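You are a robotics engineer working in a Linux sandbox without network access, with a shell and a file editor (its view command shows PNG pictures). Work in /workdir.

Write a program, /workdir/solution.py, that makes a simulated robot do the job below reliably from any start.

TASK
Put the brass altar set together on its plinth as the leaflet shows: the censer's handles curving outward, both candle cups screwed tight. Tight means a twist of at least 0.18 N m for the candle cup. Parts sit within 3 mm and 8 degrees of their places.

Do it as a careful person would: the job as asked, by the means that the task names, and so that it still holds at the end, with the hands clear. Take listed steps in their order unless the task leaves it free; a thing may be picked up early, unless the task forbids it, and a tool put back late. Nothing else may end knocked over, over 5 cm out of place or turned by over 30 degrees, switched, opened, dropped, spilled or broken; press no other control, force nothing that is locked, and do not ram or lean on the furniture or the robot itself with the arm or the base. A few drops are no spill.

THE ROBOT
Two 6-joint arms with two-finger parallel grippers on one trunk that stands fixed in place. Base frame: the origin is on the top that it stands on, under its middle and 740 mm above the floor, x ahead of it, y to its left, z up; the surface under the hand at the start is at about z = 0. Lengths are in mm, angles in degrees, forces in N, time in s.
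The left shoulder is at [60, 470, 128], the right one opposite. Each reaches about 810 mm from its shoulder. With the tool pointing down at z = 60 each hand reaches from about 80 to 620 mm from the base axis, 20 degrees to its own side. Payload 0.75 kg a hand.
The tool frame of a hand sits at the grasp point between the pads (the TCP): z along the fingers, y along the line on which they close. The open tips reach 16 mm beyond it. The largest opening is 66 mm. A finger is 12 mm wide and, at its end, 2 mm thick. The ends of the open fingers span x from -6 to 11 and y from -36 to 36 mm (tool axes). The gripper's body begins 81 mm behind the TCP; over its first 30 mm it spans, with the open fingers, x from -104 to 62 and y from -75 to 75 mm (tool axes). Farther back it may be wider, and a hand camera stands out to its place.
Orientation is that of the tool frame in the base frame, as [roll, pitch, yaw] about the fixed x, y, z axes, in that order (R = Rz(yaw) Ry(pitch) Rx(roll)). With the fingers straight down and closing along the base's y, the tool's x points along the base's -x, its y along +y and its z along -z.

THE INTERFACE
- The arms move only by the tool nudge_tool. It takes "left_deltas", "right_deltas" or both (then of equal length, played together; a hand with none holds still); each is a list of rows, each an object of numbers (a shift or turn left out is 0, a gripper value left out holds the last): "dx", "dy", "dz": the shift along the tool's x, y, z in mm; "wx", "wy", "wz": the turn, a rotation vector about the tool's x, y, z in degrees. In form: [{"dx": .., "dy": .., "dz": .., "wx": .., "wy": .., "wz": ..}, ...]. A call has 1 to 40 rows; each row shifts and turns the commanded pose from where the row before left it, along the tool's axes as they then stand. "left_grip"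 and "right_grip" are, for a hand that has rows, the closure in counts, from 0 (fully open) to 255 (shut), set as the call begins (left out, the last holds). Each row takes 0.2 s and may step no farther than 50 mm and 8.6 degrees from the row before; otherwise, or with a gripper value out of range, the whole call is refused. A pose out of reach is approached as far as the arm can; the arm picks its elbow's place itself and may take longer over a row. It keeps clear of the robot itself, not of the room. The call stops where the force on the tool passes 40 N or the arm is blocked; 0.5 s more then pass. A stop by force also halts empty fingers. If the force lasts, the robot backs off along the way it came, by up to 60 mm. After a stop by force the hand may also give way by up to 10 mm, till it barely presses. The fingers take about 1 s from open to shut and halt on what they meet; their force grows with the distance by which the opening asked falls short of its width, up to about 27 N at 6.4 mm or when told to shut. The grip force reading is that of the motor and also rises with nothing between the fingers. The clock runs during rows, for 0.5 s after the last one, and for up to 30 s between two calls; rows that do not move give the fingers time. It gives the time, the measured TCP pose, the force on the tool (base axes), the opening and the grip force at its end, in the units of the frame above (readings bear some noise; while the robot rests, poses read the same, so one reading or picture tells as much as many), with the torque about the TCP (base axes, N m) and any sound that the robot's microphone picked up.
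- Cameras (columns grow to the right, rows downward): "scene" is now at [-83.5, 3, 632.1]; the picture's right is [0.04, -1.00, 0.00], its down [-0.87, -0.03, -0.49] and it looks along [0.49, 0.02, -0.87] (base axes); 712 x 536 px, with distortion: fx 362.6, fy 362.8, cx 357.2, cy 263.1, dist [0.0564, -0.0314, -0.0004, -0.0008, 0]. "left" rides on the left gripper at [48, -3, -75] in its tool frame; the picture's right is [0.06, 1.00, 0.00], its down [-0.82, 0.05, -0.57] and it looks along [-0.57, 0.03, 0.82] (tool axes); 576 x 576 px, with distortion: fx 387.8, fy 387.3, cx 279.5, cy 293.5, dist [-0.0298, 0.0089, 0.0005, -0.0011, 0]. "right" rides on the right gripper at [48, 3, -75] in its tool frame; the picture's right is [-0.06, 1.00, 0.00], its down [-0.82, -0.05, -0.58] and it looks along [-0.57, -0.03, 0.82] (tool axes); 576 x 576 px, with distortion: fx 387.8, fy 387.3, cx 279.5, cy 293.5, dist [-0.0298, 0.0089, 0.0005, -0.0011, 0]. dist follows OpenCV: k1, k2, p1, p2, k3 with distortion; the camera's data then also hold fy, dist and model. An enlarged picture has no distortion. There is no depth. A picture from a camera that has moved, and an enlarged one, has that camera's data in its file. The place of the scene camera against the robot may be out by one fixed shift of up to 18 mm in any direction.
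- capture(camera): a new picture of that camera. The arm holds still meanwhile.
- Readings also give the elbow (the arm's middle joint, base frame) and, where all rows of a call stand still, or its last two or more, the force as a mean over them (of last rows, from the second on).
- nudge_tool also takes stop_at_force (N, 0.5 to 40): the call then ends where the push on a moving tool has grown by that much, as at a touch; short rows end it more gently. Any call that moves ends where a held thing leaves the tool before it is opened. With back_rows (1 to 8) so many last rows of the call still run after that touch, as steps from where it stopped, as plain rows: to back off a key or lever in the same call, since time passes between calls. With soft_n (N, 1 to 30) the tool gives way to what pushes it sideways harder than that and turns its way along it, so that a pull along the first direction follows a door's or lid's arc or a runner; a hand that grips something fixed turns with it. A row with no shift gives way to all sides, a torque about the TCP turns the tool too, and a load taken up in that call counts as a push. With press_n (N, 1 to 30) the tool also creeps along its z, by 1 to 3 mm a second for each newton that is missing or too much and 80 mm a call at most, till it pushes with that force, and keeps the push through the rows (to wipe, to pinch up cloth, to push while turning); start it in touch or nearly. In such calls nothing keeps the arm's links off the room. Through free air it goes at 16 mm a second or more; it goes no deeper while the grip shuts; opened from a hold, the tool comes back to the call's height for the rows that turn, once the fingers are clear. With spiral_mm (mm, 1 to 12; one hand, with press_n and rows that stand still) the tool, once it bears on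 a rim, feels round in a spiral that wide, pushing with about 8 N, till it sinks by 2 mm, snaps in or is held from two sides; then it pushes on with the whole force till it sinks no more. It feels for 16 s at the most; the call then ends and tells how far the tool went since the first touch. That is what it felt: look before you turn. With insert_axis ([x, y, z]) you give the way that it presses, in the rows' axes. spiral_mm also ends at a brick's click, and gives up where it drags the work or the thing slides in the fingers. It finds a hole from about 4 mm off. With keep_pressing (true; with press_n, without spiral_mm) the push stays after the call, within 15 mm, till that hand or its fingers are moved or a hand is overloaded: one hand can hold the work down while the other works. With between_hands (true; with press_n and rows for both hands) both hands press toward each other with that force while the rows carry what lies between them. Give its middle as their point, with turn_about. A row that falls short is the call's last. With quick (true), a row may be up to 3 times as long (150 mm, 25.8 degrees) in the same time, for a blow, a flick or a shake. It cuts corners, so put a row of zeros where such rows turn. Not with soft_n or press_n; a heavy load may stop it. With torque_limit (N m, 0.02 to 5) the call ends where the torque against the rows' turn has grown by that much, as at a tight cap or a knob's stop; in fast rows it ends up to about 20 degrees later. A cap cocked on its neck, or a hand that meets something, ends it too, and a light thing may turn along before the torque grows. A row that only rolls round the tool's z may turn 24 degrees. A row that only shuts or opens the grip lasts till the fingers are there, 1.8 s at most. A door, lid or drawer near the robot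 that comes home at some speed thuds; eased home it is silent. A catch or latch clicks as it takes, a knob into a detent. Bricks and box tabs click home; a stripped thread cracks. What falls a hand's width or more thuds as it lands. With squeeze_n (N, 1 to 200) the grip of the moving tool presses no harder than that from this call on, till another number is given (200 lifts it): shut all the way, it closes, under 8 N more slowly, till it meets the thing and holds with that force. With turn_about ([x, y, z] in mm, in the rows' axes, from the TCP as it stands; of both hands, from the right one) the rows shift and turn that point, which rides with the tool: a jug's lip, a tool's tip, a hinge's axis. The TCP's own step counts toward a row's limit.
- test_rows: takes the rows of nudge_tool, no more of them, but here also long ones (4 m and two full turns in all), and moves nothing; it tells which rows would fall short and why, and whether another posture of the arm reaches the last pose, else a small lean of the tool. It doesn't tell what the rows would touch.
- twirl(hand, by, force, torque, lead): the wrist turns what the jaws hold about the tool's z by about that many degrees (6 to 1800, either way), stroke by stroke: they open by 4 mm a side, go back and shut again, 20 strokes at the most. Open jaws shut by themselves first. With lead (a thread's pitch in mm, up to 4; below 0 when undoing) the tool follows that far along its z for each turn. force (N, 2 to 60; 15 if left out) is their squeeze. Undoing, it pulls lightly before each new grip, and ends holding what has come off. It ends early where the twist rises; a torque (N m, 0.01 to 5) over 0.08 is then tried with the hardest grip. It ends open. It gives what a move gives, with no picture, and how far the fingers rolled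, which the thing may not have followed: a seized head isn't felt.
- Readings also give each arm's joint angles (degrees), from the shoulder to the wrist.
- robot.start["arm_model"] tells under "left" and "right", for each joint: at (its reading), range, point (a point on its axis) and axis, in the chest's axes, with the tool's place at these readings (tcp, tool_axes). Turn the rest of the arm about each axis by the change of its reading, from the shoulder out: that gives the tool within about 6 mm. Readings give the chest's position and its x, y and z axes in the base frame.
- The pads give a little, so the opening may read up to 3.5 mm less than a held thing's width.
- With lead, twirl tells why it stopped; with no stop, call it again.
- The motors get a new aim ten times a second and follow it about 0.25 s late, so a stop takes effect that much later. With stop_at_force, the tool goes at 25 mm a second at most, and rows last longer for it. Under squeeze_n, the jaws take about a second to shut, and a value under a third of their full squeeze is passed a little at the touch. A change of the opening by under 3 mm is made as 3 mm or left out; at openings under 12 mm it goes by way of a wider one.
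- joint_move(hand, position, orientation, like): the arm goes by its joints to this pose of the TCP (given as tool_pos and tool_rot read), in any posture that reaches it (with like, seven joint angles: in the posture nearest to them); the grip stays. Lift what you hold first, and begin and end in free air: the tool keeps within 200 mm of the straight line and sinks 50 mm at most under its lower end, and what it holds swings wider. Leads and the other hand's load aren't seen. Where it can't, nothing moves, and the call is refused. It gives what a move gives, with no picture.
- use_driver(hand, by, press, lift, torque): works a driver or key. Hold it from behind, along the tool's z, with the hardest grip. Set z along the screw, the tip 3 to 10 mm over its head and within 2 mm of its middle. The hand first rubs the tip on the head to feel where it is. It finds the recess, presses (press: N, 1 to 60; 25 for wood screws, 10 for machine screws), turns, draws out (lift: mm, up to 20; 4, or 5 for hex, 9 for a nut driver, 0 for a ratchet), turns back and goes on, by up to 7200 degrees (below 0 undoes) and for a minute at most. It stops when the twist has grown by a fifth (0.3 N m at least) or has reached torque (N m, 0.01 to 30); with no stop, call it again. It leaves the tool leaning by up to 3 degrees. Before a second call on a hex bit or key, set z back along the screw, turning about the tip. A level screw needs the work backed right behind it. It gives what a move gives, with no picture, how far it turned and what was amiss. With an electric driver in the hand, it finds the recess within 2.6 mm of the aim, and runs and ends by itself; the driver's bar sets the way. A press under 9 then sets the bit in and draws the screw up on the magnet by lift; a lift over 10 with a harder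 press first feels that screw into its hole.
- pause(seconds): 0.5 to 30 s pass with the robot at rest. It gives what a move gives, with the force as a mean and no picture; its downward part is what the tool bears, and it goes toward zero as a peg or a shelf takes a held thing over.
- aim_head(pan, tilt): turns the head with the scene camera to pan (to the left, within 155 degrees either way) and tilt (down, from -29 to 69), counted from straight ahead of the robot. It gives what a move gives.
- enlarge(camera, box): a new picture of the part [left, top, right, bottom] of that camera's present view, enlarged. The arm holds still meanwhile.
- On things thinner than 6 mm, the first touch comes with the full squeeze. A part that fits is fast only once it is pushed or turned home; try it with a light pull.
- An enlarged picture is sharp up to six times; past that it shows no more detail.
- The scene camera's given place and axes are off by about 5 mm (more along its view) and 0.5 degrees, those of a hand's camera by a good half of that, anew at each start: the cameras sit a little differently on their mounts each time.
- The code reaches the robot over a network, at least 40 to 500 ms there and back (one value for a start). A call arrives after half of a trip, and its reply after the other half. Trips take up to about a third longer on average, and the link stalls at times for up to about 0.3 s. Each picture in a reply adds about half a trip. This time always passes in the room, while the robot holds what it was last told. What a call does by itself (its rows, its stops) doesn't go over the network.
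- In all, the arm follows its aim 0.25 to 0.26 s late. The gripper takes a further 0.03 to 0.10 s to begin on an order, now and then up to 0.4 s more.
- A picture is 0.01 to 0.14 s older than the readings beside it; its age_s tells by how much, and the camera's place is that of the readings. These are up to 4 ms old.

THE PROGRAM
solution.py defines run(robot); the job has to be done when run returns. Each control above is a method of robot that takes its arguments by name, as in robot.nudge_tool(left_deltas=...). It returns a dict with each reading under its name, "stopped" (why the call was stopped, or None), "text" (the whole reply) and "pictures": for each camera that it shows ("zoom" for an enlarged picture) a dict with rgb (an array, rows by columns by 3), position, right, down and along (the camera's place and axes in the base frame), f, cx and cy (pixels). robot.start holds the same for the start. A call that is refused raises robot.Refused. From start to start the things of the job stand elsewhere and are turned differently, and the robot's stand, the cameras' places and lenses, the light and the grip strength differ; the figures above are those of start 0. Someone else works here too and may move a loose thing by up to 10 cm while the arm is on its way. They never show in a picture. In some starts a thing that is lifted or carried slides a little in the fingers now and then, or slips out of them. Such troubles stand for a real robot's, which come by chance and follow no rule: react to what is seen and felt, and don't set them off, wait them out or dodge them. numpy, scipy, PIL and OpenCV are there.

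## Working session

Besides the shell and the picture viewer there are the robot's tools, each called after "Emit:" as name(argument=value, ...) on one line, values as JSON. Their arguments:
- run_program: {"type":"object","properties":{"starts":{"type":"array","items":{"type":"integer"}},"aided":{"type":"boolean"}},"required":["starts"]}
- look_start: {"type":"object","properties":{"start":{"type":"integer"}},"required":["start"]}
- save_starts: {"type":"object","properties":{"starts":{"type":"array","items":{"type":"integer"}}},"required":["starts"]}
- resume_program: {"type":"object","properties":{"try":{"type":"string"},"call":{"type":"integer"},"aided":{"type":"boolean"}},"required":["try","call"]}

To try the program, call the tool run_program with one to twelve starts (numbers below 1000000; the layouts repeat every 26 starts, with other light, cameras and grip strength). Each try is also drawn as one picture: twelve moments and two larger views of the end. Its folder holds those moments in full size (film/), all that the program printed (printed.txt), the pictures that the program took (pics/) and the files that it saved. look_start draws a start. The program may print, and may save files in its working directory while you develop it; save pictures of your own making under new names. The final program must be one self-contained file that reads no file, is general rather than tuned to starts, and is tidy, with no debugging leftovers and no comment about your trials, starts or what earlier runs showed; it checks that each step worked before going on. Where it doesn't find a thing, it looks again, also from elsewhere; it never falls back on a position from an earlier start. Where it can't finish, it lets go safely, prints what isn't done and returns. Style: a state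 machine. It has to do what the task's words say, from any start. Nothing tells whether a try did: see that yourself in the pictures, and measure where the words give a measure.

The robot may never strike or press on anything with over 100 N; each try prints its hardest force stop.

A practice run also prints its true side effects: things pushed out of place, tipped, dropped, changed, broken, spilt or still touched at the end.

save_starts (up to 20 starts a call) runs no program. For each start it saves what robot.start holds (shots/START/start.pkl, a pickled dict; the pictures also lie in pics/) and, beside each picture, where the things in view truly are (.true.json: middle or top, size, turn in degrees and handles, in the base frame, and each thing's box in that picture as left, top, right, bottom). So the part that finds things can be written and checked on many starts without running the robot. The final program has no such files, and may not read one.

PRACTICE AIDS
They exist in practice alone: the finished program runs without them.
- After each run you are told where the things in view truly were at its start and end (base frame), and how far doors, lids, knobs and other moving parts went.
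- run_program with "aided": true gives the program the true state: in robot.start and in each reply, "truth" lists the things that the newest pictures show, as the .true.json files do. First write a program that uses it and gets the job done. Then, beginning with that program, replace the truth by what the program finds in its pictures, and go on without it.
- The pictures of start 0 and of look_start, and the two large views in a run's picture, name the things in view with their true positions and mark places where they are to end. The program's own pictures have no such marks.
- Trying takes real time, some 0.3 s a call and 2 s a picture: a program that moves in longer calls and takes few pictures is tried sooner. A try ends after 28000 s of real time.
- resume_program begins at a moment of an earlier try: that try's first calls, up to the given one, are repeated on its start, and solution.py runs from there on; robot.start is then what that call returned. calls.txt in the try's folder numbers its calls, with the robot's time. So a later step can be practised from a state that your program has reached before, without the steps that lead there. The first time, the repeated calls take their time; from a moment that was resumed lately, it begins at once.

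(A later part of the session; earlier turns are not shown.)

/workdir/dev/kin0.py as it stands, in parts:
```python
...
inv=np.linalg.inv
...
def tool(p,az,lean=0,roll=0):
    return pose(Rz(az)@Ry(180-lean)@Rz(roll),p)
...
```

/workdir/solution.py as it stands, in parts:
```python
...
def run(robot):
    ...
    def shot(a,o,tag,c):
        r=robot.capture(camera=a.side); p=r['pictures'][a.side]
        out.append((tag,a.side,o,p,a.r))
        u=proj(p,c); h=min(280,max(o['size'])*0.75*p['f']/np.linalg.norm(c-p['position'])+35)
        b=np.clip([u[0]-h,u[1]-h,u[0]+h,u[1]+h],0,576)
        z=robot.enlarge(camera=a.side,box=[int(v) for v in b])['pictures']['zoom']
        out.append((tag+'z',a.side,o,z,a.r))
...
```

View /tmp/z0.png

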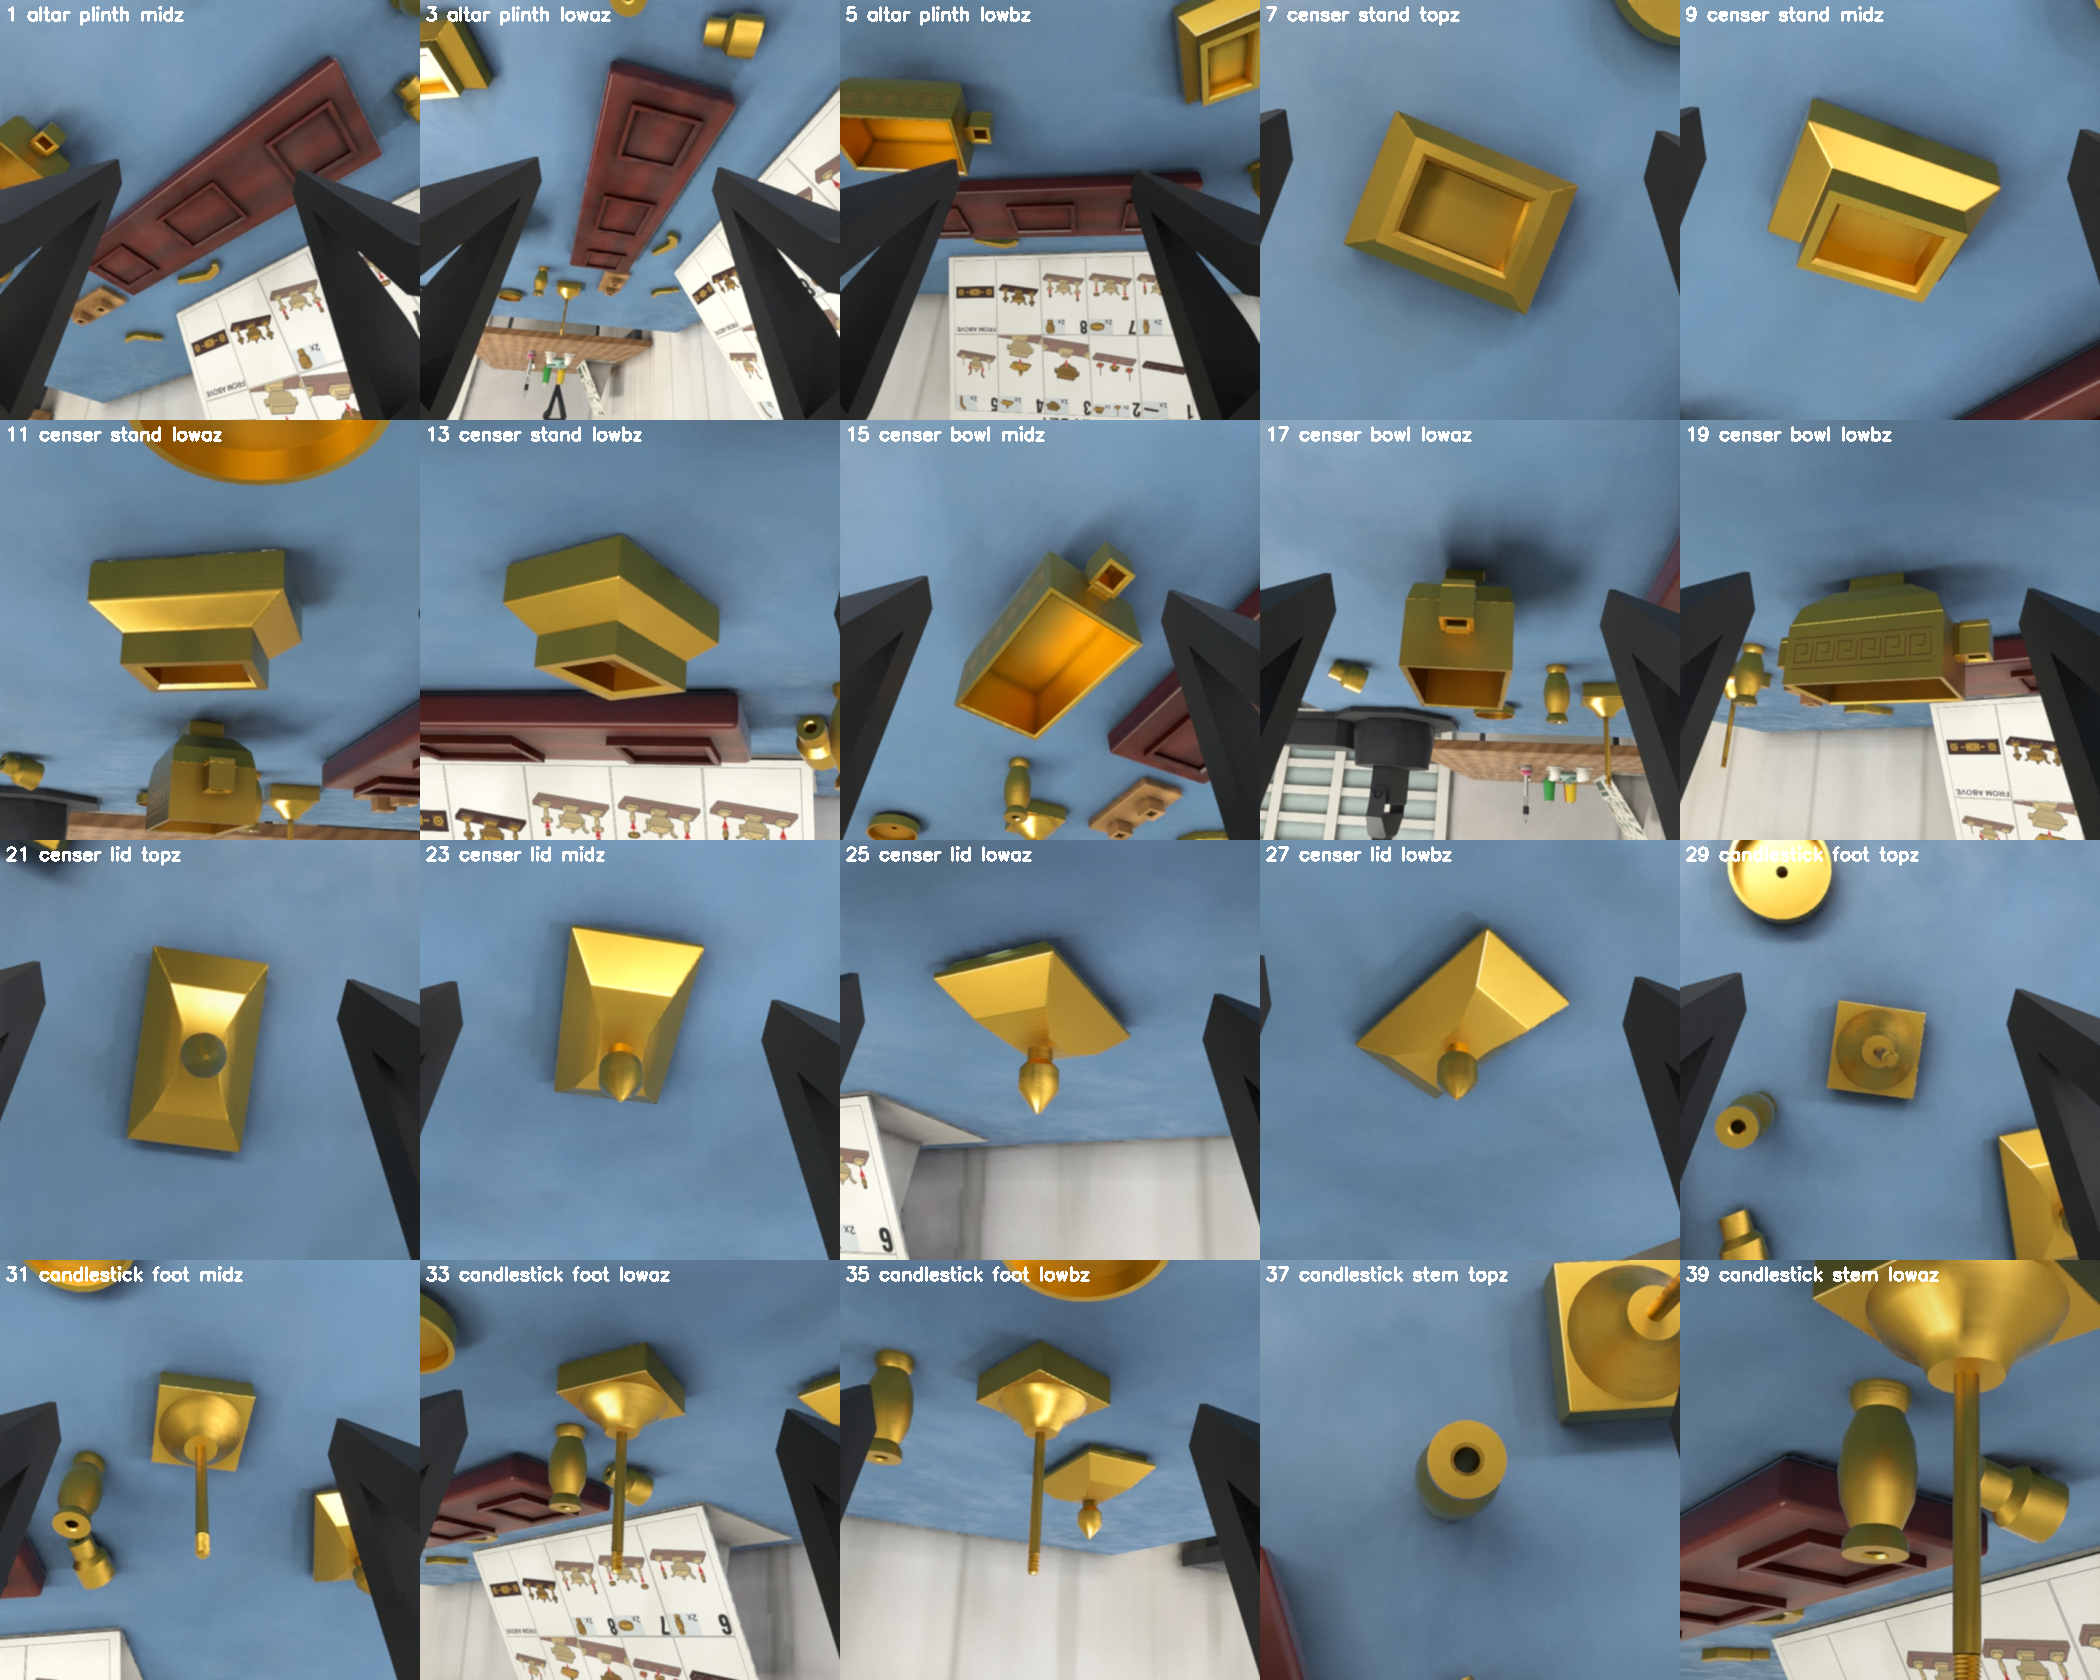

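View /tmp/z1.png

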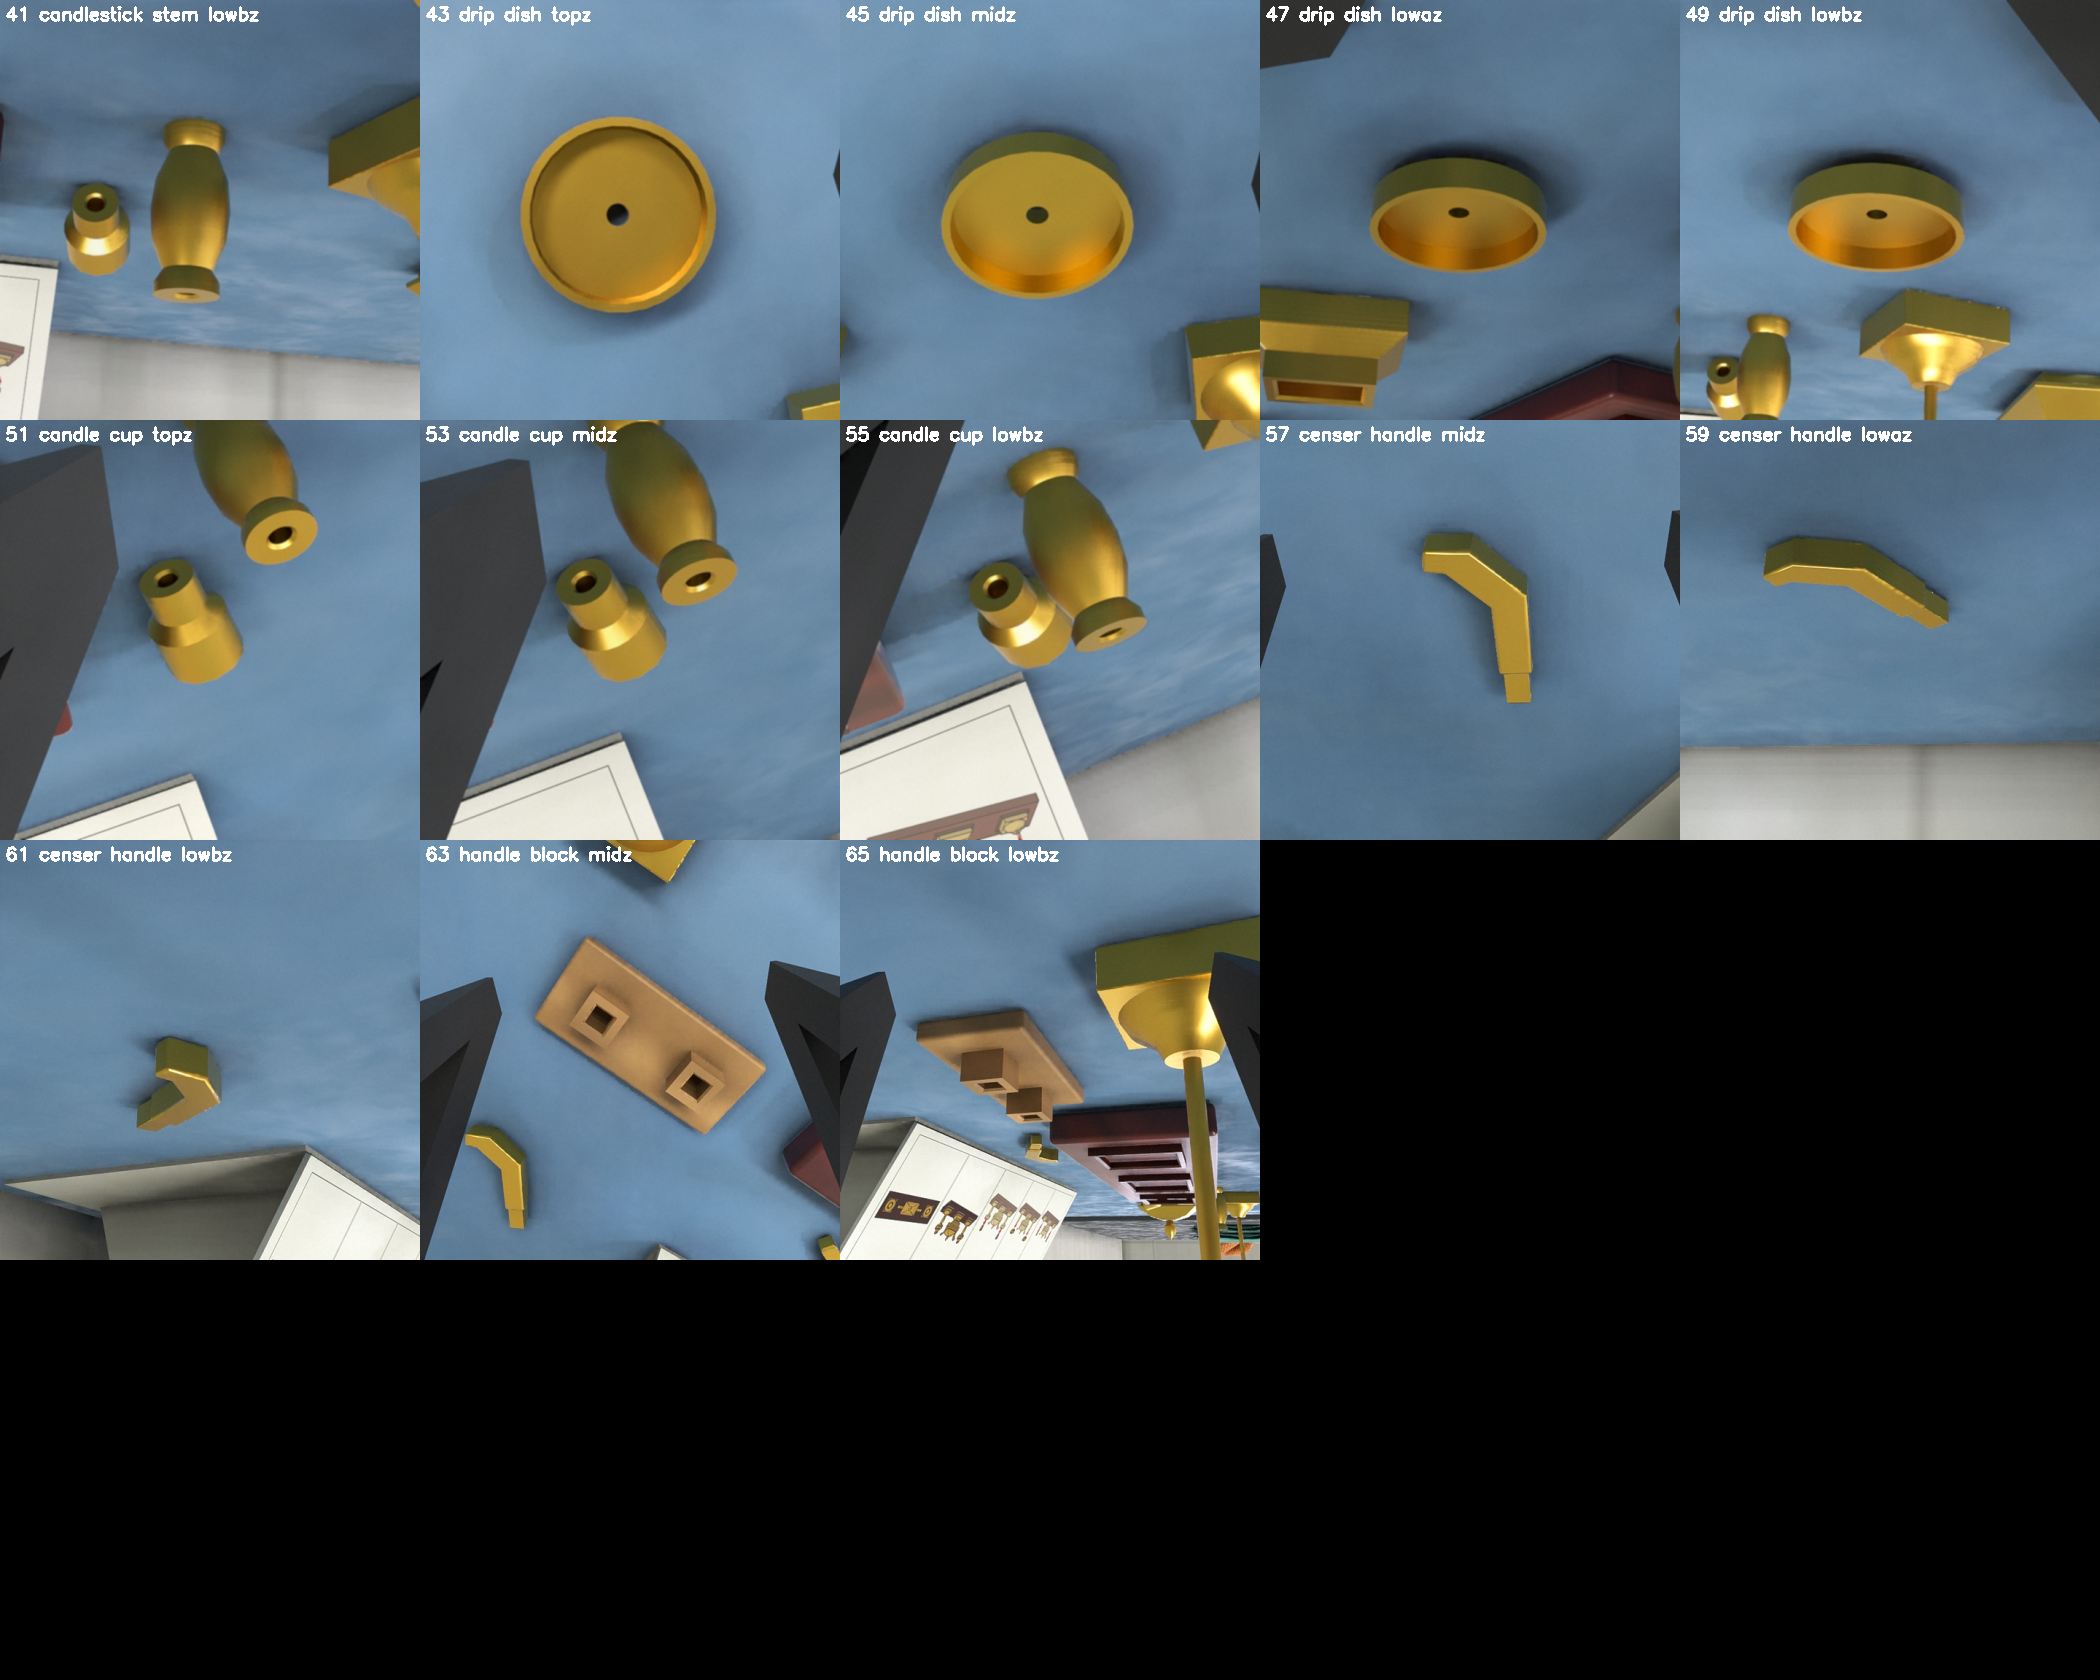

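```bash
mkdir -p /workdir/src; cd /workdir
cat > src/a_geometry.py <<'E'
import itertools
from collections import namedtuple

import cv2
import numpy as np
from scipy import ndimage
from scipy.spatial.transform import Rotation


# ---------------------------------------------------------------- poses (mm, degrees)

def rot(vector):
    """Rotation matrix of a rotation vector in degrees."""
    return cv2.Rodrigues(np.radians(np.asarray(vector, float)))[0]


def rotvec(R):
    return np.degrees(Rotation.from_matrix(R).as_rotvec())


def rot_x(a):
    c, s = np.cos(np.radians(a)), np.sin(np.radians(a))
    return np.array([[1, 0, 0], [0, c, -s], [0, s, c]])


def rot_y(a):
    c, s = np.cos(np.radians(a)), np.sin(np.radians(a))
    return np.array([[c, 0, s], [0, 1, 0], [-s, 0, c]])


def rot_z(a):
    c, s = np.cos(np.radians(a)), np.sin(np.radians(a))
    return np.array([[c, -s, 0], [s, c, 0], [0, 0, 1]])


def pose(R=None, p=(0, 0, 0)):
    T = np.eye(4)
    if R is not None:
        T[:3, :3] = R
    T[:3, 3] = p
    return T


def shift(x=0.0, y=0.0, z=0.0):
    return pose(p=(x, y, z))


def inverse(T):
    return pose(T[:3, :3].T, -T[:3, :3].T @ T[:3, 3])


def apply(T, points):
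    return np.asarray(points) @ T[:3, :3].T + T[:3, 3]


def from_twist(twist):
    return pose(rot(twist[3:]), twist[:3])


def to_twist(T):
    return np.r_[T[:3, 3], rotvec(T[:3, :3])]


def blend(A, B, f):
    """The pose at fraction f of the straight way from A to B."""
    turn = rotvec(A[:3, :3].T @ B[:3, :3])
    return pose(A[:3, :3] @ rot(turn * f), A[:3, 3] + (B[:3, 3] - A[:3, 3]) * f)


def gap(A, B):
    """Distance and angle between two poses."""
    cosine = (np.trace(A[:3, :3].T @ B[:3, :3]) - 1) / 2
    return np.linalg.norm(A[:3, 3] - B[:3, 3]), np.degrees(np.arccos(np.clip(cosine, -1, 1)))


def unit(v):
    v = np.asarray(v, float)
    return v / np.maximum(np.linalg.norm(v, axis=-1, keepdims=True), 1e-12)


def angle_between(a, b):
    return np.degrees(np.arccos(np.clip(unit(a) @ unit(b), -1, 1)))


def swing(a, b):
    """The smallest rotation that turns direction a into direction b."""
    return rot(unit(np.cross(a, b)) * angle_between(a, b))


def heading(v):
    return np.degrees(np.arctan2(v[1], v[0]))


def wrap(a):
    return (a + 180) % 360 - 180


def orthonormal(R):
    U, _, Vt = np.linalg.svd(R)
    return U @ Vt


UP = np.array([0.0, 0.0, 1.0])


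# ---------------------------------------------------------------- meshes

def skin(rings):
    """A closed solid through rings of equally many points, anticlockwise seen from above."""
    rings = np.asarray(rings, float)
    count, n = rings.shape[:2]
    faces = []
    for k in range(count - 1):
        for i in range(n):
            a, b = k * n + i, k * n + (i + 1) % n
            faces += [(a, b, b + n), (a, b + n, a + n)]
    last = (count - 1) * n
    for i in range(1, n - 1):
        faces += [(0, i + 1, i), (last, last + i, last + i + 1)]
    return rings.reshape(-1, 3), np.array(faces)


def loft(sections, x=0.0):
    """A solid through rectangles given as (length, width, height), centred at x."""
    corners = np.array([(1, 1), (-1, 1), (-1, -1), (1, -1)]) / 2
    return skin([[(x + cx * a, cy * b, z) for cx, cy in corners] for a, b, z in sections])


def lathe(profile, segments=32):
    """A turned solid whose profile is given as (radius, height)."""
    t = np.arange(segments) * 2 * np.pi / segments
    return skin([np.c_[r * np.cos(t), r * np.sin(t), np.full(segments, z)] for r, z in profile])


def tube(profile, segments=32):
    """A turned solid with a bore: its profile is a closed loop."""
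    vertices, faces = lathe(profile + profile[:1], segments)
    count = len(profile) * segments
    return vertices[:count], faces[:2 * count] % count


def bent_bar(sides, thickness):
    """A flat bar in the xz plane through pairs of (outer, inner) points."""
    h = thickness / 2
    return skin([[(a[0], h, a[1]), (b[0], h, b[1]), (b[0], -h, b[1]), (a[0], -h, a[1])] for a, b in sides])


class Mesh:
    """Solids of one material, with what is needed to draw their outlines and creases."""

    def __init__(self, material, *solids):
        self.material = material
        offsets = np.cumsum([0] + [len(v) for v, _ in solids])
        self.vertices = np.vstack([v for v, _ in solids])
        self.faces = np.vstack([f + o for (_, f), o in zip(solids, offsets)])
        a, b, c = self.vertices[self.faces.T]
        self.normals = unit(np.cross(b - a, c - a))
        owners = {}
        for k, face in enumerate(self.faces.tolist()):
            for i, j in zip(face, face[1:] + face[:1]):
                owners.setdefault((min(i, j), max(i, j)), []).append(k)
        edges, sides = np.array(list(owners)), np.array(list(owners.values()))
        bend = np.sum(self.normals[sides[:, 0]] * self.normals[sides[:, 1]], axis=1)
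        keep = bend < 0.9999
        self.edges, self.sides, self.creased = edges[keep], sides[keep], bend[keep] < 0.88
        self.low, self.high = self.vertices.min(0), self.vertices.max(0)
        self.middle = (self.low + self.high) / 2
        self.radius = np.linalg.norm(self.vertices - self.middle, axis=1).max()
        self.corners = np.array(list(itertools.product(*zip(self.low, self.high))))
E
cat > src/c_vision.py <<'E'
from a_geometry import *


# ---------------------------------------------------------------- fitting shapes to pictures

class Frame:
    """A pose relative to a parent frame, with a belief that a fit may refine."""

    def __init__(self, T, parent=None, sigma=None):
        self.parent = parent
        self.believe(T, sigma)

    def believe(self, T, sigma=None, axes=None):
        """Sets the pose and how sure it is: sigma holds mm and degrees along the given axes."""
        self.T, self.prior, self.information = T, T, None
        if sigma is not None:
            weights = np.diag(1 / np.asarray(sigma, float))
            if axes is not None:
                weights = weights @ np.kron(np.eye(2), axes)
            self.information = weights.T @ weights

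    def chain(self):
        return [self] + (self.parent.chain() if self.parent else [])

    @property
    def world(self):
        return self.parent.world @ self.T if self.parent else self.T


class Body(Frame):
    """A frame with a shape."""

    def __init__(self, mesh, T, parent=None, sigma=None):
        super().__init__(T, parent, sigma)
        self.mesh = mesh


class View:
    """An undistorted picture and the frame of the camera that took it."""

    def __init__(self, picture, frame):
        self.frame = frame
        self.focal = np.array([picture["f"], picture.get("fy", picture["f"])], float)
        self.centre = np.array([picture["cx"], picture["cy"]], float)
        rgb = np.ascontiguousarray(picture["rgb"], np.uint8)
        self.size = np.array(rgb.shape[1::-1])
        if picture.get("dist") is not None:
            K = np.array([[self.focal[0], 0, self.centre[0]], [0, self.focal[1], self.centre[1]], [0, 0, 1]])
            maps = cv2.initUndistortRectifyMap(K, np.asarray(picture["dist"], float), None, K,
                                               rgb.shape[1::-1], cv2.CV_32FC1)
            rgb = cv2.remap(rgb, *maps, cv2.INTER_CUBIC, borderMode=cv2.BORDER_REPLICATE)
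        self.rgb = cv2.GaussianBlur(rgb.astype(np.float32), (0, 0), 0.6)

    def pixels(self, points):
        """Pixels of points given in the camera's frame."""
        return points[..., :2] / np.maximum(points[..., 2:], 1.0) * self.focal + self.centre

    def project(self, points):
        return self.pixels(apply(inverse(self.frame.world), points))

    def rays(self, pixels):
        flat = (np.asarray(pixels, float) - self.centre) / self.focal
        return np.concatenate([flat, np.ones(flat.shape[:-1] + (1,))], axis=-1)

    def on_level(self, pixels, z):
        """Where the lines of sight through the pixels reach the height z."""
        T = self.frame.world
        d = self.rays(pixels) @ T[:3, :3].T
        return T[:3, 3] + d * (z - T[2, 3]) / np.minimum(d[..., 2:], -1e-3)

    def holds(self, pixels, border=0):
        return np.all((pixels >= border) & (pixels <= self.size - 1 - border), axis=-1)

    def sample(self, image, pixels):
        return cv2.remap(image, pixels.astype(np.float32), None, cv2.INTER_LINEAR,
                         borderMode=cv2.BORDER_REPLICATE)

    def cast(self, bodies, pixels):
        """For each pixel the index of the nearest body (-1 for none) and its depth."""
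        rays = self.rays(pixels).astype(np.float32)
        nearness, index = np.full(len(rays), 1e-6, np.float32), np.full(len(rays), -1)
        to_camera = inverse(self.frame.world)
        for k, body in enumerate(bodies):
            vertices = apply(to_camera @ body.world, body.mesh.vertices)
            if vertices[:, 2].max() < 1:
                continue
            outline = self.pixels(vertices)
            near = np.flatnonzero(np.all((pixels >= outline.min(0)) & (pixels <= outline.max(0)), axis=1))
            if not len(near):
                continue
            a, b, c = vertices[body.mesh.faces.T]
            planes = np.array([np.cross(b, c), np.cross(c, a), np.cross(a, b)])
            volume = np.sum(planes[0] * a, axis=1)
            front = volume < -1e-3
            if not front.any():
                continue
            planes = (planes[:, front] / volume[front, None]).astype(np.float32)
            u, v, w = planes @ rays[near].T
            found = ((u + v + w) * (np.minimum(np.minimum(u, v), w) >= 0)).max(0)
            nearer = found > nearness[near]
            nearness[near[nearer]], index[near[nearer]] = found[nearer], k
        return index, 1 / nearness


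def camera_pose(picture):
    axes = np.array([picture["right"], picture["down"], picture["along"]], float).T
    return pose(orthonormal(axes), picture["position"])


# The log ratio of two colour channels by which a material stands out from the others.
STANDS_OUT = {"brass": (1, 2), "red wood": (0, 1), "light wood": (0, 2), "black": (2, 0)}
Marks = namedtuple("Marks", "view body edge along points normals targets weights outline found")


def edge_samples(view, body, bodies, spacing):
    """Visible points on a body's edges, their normals in the picture, and which of them are outline."""
    mesh = body.mesh
    T = inverse(view.frame.world) @ body.world
    vertices = apply(T, mesh.vertices)
    facing = np.sum((mesh.normals @ T[:3, :3].T) * unit(vertices[mesh.faces[:, 0]]), axis=1)[mesh.sides]
    front = facing < 0
    drawn = (front[:, 0] != front[:, 1]) | (mesh.creased & front.all(1))
    drawn = np.flatnonzero(drawn & (vertices[mesh.edges, 2].min(1) > 15))
    ends = view.pixels(vertices[mesh.edges[drawn]])
    lengths = np.linalg.norm(ends[:, 1] - ends[:, 0], axis=1)
    total = np.cumsum(lengths)
    if not len(total):
        return None
    places = np.arange(spacing / 2, total[-1], max(spacing, total[-1] / 900))
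    k = np.searchsorted(total, places)
    edge, along = drawn[k], 1 - (total[k] - places) / lengths[k]
    a, b = vertices[mesh.edges[edge].T]
    along = along * a[:, 2] / (along * a[:, 2] + (1 - along) * b[:, 2])
    points = a + (b - a) * along[:, None]
    pixels = view.pixels(points)
    normals = unit(ends[k, 1] - ends[k, 0])[:, ::-1] * (1, -1)
    inside = view.holds(pixels, 5)
    edge, along, points, pixels, normals = (v[inside] for v in (edge, along, points, pixels, normals))
    index, depth = view.cast(bodies, np.vstack([pixels, pixels + 1.5 * normals, pixels - 1.5 * normals]))
    index, depth = index.reshape(3, -1), depth.reshape(3, -1)
    own = np.array([b.mesh.material == mesh.material for b in bodies] + [False])[index[1:]]
    mine = index[1:] == bodies.index(body)
    covered = (~mine & (depth[1:] < points[:, 2] - 4)).any(0)
    visible = (depth[0] > points[:, 2] - 0.7) & mine.any(0) & ~covered
    normals = np.where((own[0] & ~own[1])[:, None], -normals, normals)
    return tuple(v[visible] for v in (edge, along, pixels, normals, own[0] != own[1]))


def find_edges(view, body, bodies, reach, creases, spacing=5.0):
    """Looks along the normals of a body's edges for the matching steps in the picture."""
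    samples = edge_samples(view, body, bodies, spacing)
    if samples is None:
        return None
    edge, along, pixels, normals, outline = (v[samples[4] | creases] for v in samples)
    if not len(edge):
        return None
    steps = np.arange(-np.ceil(reach) - 4, np.ceil(reach) + 4.1, 0.5)
    line = pixels[:, None] + normals[:, None] * steps[:, None]
    tangent = (normals[:, ::-1] * (1, -1))[:, None]
    colours = sum(view.sample(view.rgb, line + tangent * t) for t in (-1.5, 0, 1.5)) / 3
    logs = np.log(colours + 12)
    first, second = STANDS_OUT[body.mesh.material]
    ratio = logs[..., first] - logs[..., second]
    drop = (ratio[:, :-6] - ratio[:, 6:]) / 0.22
    change = np.linalg.norm(logs[:, :-4] - logs[:, 4:], axis=2)[:, 1:-1] / 0.22
    strength = np.where(outline[:, None], drop, change)
    offsets = steps[3:-3]
    peak = np.zeros(strength.shape, bool)
    peak[:, 1:-1] = (strength[:, 1:-1] >= strength[:, :-2]) & (strength[:, 1:-1] > strength[:, 2:])
    window = np.where(outline, reach, min(reach, 3.0))[:, None]
    score = np.tanh(strength / 1.5) * np.exp(-0.5 * (offsets / window) ** 2) * peak * (np.abs(offsets) <= window)
    best, rows = score.argmax(1), np.arange(len(edge))
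    found = (score[rows, best] > 0) & (strength[rows, best] > 0.55)

    # The edge lies where the colour changes fastest; a parabola gives the fraction of a pixel.
    near = np.clip(best[:, None] + 3 + np.arange(-5, 6), 0, len(steps) - 1)
    patch = colours[rows[:, None], near]
    axis = unit(patch[:, 8] - patch[:, 2])
    slope = np.einsum("nkc,nc->nk", patch[:, 2:] - patch[:, :-2], axis)
    top = slope[:, 2:-2].argmax(1) + 2
    before, middle, after = (slope[rows, top + d] for d in (-1, 0, 1))
    fraction = np.clip(0.5 * (before - after) / np.minimum(before - 2 * middle + after, -1e-6), -1, 1)
    offset = offsets[best] + 0.5 * (top - 4 + fraction)
    weights = found * np.tanh(strength[rows, best] / 1.5) * np.where(outline, 1.0, 0.5)
    a, b = body.mesh.vertices[body.mesh.edges[edge].T]
    return Marks(view, body, edge, along, a + (b - a) * along[:, None], normals,
                 pixels + normals * offset[:, None], weights, outline, found)


def misses(marks):
    """How far, in pixels, each edge point lies from the step that was found for it."""
    return np.sum((marks.view.project(apply(marks.body.world, marks.points)) - marks.targets) * marks.normals, axis=1)


def derivatives(marks, free):
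    """How the misses change with the twists of the free frames."""
    view, camera = marks.view, marks.view.frame.world
    points = apply(marks.body.world, marks.points)
    seen = apply(inverse(camera), points)
    slope = marks.normals * view.focal / seen[:, 2:]
    slope = np.c_[slope, -np.sum(slope * seen[:, :2], axis=1) / seen[:, 2]] @ camera[:3, :3].T
    J = np.zeros((len(points), 6 * len(free)))
    carrying, viewing = marks.body.chain(), view.frame.chain()
    for k, frame in enumerate(free):
        sign = (frame in carrying) - (frame in viewing)
        if sign:
            T = frame.world
            turning = np.radians(np.cross(points - T[:3, 3], slope))
            J[:, 6 * k:6 * k + 6] = sign * np.c_[slope @ T[:3, :3], turning @ T[:3, :3]]
    return J


def adjust(all_marks, free, tolerance):
    """One robust least-squares step on the free frames. Returns their joint information."""
    H, g = np.zeros((6 * len(free),) * 2), np.zeros(6 * len(free))
    for k, frame in enumerate(free):
        block = slice(6 * k, 6 * k + 6)
        H[block, block] = frame.information
        g[block] = frame.information @ to_twist(inverse(frame.prior) @ frame.T)
    for marks in all_marks:
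        miss, J = misses(marks), derivatives(marks, free)
        weights = marks.weights / (1 + (miss / tolerance) ** 2) ** 2 / max(tolerance, 1.0) ** 2
        H += J.T @ (J * weights[:, None])
        g += J.T @ (miss * weights)
    step = -np.linalg.solve(H, g)
    for k, frame in enumerate(free):
        frame.T = frame.T @ from_twist(step[6 * k:6 * k + 6])
    return H


class Fit:
    """Moves the free frames until the edges of the watched bodies match the views."""

    def __init__(self, views, watched, bodies, free, reaches=(12, 8, 5, 3, 2.5)):
        self.free = free
        for reach in reaches:
            marks = (find_edges(v, b, bodies, reach, reach < 6) for v in views for b in watched)
            self.marks = [m for m in marks if m is not None]
            for tolerance in (reach, reach * 0.6, reach * 0.45):
                self.information = adjust(self.marks, free, tolerance)

    def agreement(self, body=None, view=None):
        """The share of outline points that the pictures bear out, and how many there are."""
        chosen = [m for m in self.marks if body in (None, m.body) and view in (None, m.view)]
        hits = sum(np.sum(m.outline & m.found & (np.abs(misses(m)) < 1.5)) for m in chosen)
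        count = sum(np.sum(m.outline) for m in chosen)
        return hits / max(count, 1), count

    def covariance(self, frame):
        k = 6 * self.free.index(frame)
        return np.linalg.inv(self.information)[k:k + 6, k:k + 6]
E
cat > dev/shapes0.py <<'E'
import sys; sys.path.insert(0,'/workdir/src')
from c_vision import *
def stand(p): return Mesh('brass',loft([(72,52,0),(72,52,p['h1']),(p['a'],p['b'],p['h2']),(p['a'],p['b'],38),(p['ia']+2*p['c'],p['ib']+2*p['c'],38),(p['ia'],p['ib'],38-p['c']),(p['ia'],p['ib'],p['fl'])]))
def bowl(p):
    s=[loft([(p['fa'],p['fb'],0),(p['fa'],p['fb'],p['h0']),(p['a0'],p['b0'],p['h0']),(p['a1'],p['b1'],p['h1']),(p['a2'],p['b2'],p['h2']),(p['a'],p['b'],p['H']),(p['a']-2*p['w'],p['b']-2*p['w'],p['H']),(p['a2']-2*p['w'],p['b2']-2*p['w'],p['fl'])])]
    for sg in(-1,1):
        s.append(loft([(p['lw'],p['lw'],p['l0']),(p['lw'],p['lw'],p['l1']),(p['sw']+2.4,p['sw']+2.4,p['l1']),(p['sw'],p['sw'],p['l1']-1.2),(p['sw'],p['sw'],p['l1']-13)],sg*p['lx']))
        s.append(loft([(8,p['bw'],p['b0z']),(8,p['bw'],p['b1z'])],sg*48))
    return Mesh('brass',*s)
def lid(p): return Mesh('brass',loft([(p['pa'],p['pb'],0),(p['pa'],p['pb'],p['h0']),(p['a'],p['b'],p['h0']),(p['a'],p['b'],p['h0b']),(p['a1'],p['b1'],p['h1']),(p['a2'],p['b2'],p['h2'])]),lathe([(p['r0'],p['h2']),(p['r0'],p['k1']),(p['r1'],p['k2']),(p['r2'],p['k3']),(0.3,p['H'])],24))
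def foot(p): return Mesh('brass',loft([(52,52,0),(52,52,p['h'])]),lathe([(p['r0'],p['h']),(p['r1'],p['z1']),(p['r2'],p['z2']),(p['r3'],p['z3'])]),lathe([(p['r'],p['z3']),(p['r'],p['H']-p['c']),(p['r']-p['c'],p['H'])],16))
def stem(p): return Mesh('brass',tube([(p['ri']+p['c'],0),(p['r0'],0),(p['r1'],p['z1']),(p['r2'],p['z2']),(p['r3'],p['z3']),(p['r4'],p['z4']),(p['r5'],p['z5']),(p['r6'],p['z6']),(p['r7'],p['z7']),(p['r8'],56),(p['ri']+p['c'],56),(p['ri'],56-p['c']),(p['ri'],p['c'])],24))
def dish(p): return Mesh('brass',tube([(p['ri']+1,0),(p['rb'],0),(p['rb'],p['z0']),(p['r0'],p['z0']),(p['r'],p['H']),(p['rw'],p['H']),(p['rw'],p['fl']),(p['ri'],p['fl']),(p['ri'],1)],40))
def cup(p): return Mesh('brass',lathe([(p['ri'],12),(p['ri'],p['c']),(p['ri']+p['c'],0),(p['r0'],0),(p['r0'],p['z0']),(p['r'],p['z1']),(p['r'],36),(p['rw'],36),(p['rw'],p['fl'])],24))
def handle(p): return Mesh('brass',loft([(p['t'],p['t2'],0),(p['t'],p['t2'],p['z0'])]),bent_bar([((p['w'],p['z0']),(-p['w'],p['z0'])),((p['x1'],p['z1']),(p['x2'],p['z2'])),((p['x3'],p['z3']),(p['x4'],p['z4'])),((p['x5'],p['z5']),(p['x6'],p['z6']))],p['th']))
def plinth(p):
    c=p['c']; s=[loft([(370-2*c,110-2*c,0),(370,110,c),(370,110,p['h']-c),(370-2*c,110-2*c,p['h'])])]
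    for x,a in((-p['x'],52),(0,72),(p['x'],52)):
        g,w,e=2*p['g'],2*p['w'],2*p['e']
        s.append(loft([(a+w,52+w,p['h']),(a+w,52+w,30),(a+g+e,52+g+e,30),(a+g,52+g,30-p['e']),(a+g,52+g,p['h']+.01)],x))
    return Mesh('red wood',*s)
def block(p): return Mesh('light wood',loft([(110,50,0),(110,50,p['h']-1),(108,48,p['h'])]),*[loft([(p['w'],p['w'],p['h']),(p['w'],p['w'],24),(p['s']+2.4,p['s']+2.4,24),(p['s'],p['s'],22.8),(p['s'],p['s'],11)],sg*p['x']) for sg in(-1,1)])
P={'censer stand':(stand,dict(h1=14,a=50,b=34,h2=26,ia=38,ib=24,c=1.2,fl=26)),
'censer bowl':(bowl,dict(fa=37,fb=23,h0=11,a0=56,b0=34,a1=76,b1=46,h1=21,a2=92,b2=54,h2=32,a=94,b=56,H=72,w=2.5,fl=34,lw=17,l0=34,l1=54,sw=10,lx=58.5,bw=12,b0z=36,b1z=50)),
'censer lid':(lid,dict(pa=86,pb=48,h0=5,a=96,b=58,h0b=6,a1=58,b1=32,h1=24,a2=18,b2=12,h2=33,r0=5,k1=38,r1=8.5,k2=43,r2=8.5,k3=50,H=61)),
'candlestick foot':(foot,dict(h=14,r0=23,r1=19,z1=21,r2=11,z2=29,r3=8,z3=34,r=3,H=109,c=0.8)),
'candlestick stem':(stem,dict(ri=3.3,c=1,r0=9.5,r1=10.5,z1=5,r2=7.5,z2=8,r3=11.5,z3=20,r4=12.5,z4=30,r5=11,z5=40,r6=8,z6=49,r7=10,z7=51,r8=10.5)),
'drip dish':(dish,dict(ri=3.3,rb=10,z0=4,r0=29,r=29,H=16,rw=26,fl=7)),
'candle cup':(cup,dict(ri=3.1,c=1,r0=8.5,z0=14,r=13.5,z1=18,rw=10.5,fl=21)),
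'censer handle':(handle,dict(t=9,t2=9,z0=12,w=5.5,x1=6,z1=38,x2=-5,z2=42,x3=20,z3=58,x4=13,z4=66,x5=26,z5=61,x6=25,z6=69,th=12)),
'altar plinth':(plinth,dict(c=1.2,h=24,x=130,g=0.6,w=5,e=1.2)),
'handle block':(block,dict(h=10,w=20,s=10,x=28))}
def truth_pose(o,mesh):
    R=rot_z(o['yaw'])
    return pose(R,np.array(o['centre'])-R@mesh.middle)
def draw(view,bodies,watched=None,scale=1,marks=None):
    im=cv2.resize(view.rgb.clip(0,255).astype(np.uint8),None,fx=scale,fy=scale,interpolation=cv2.INTER_CUBIC)
    for b in watched or bodies:
        s=edge_samples(view,b,bodies,3.0/scale)
        if s is None: continue
        for u,o in zip(s[2],s[4]):
            x,y=np.round((u+.5)*scale-.5).astype(int); im[y:y+1+(scale>1),x:x+1+(scale>1)]=(255,0,255) if o else (0,255,255)
    return im
def sheet(ims,name,cols=4,size=500):
    rows=(len(ims)+cols-1)//cols; W=np.zeros((rows*size,cols*size,3),np.uint8)
    for j,im in enumerate(ims):
        f=size/max(im.shape[:2]); im=cv2.resize(im,None,fx=f,fy=f,interpolation=cv2.INTER_AREA)[:size,:size]
        W[(j//cols)*size:(j//cols)*size+im.shape[0],(j%cols)*size:(j%cols)*size+im.shape[1]]=im
    cv2.imwrite(name,W[...,::-1])
E
cat > dev/t1.py <<'E'
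from shapes0 import *
import pickle,json,time
out,log=pickle.load(open('/workdir/runs/005_start2/out.pkl','rb'))
truth=json.load(open('/workdir/shots/2/pics/000_scene.true.json'))['things']
M={n:f(p) for n,(f,p) in P.items()}
B=[]
for o in truth:
    m=M[o['name']];T=truth_pose(o,m)
    if o['tilt']>1: continue
    B.append(Body(m,T))
ims=[]
for i in (0,8,14,22,30,44,56,62):
    tag,side,o,p,r=out[i]
    v=View(p,Frame(camera_pose(p)))
    ims.append(draw(v,B))
sheet(ims,'/tmp/x.png')
E
cd dev; python3 t1.py
```

```text
(no output)
```

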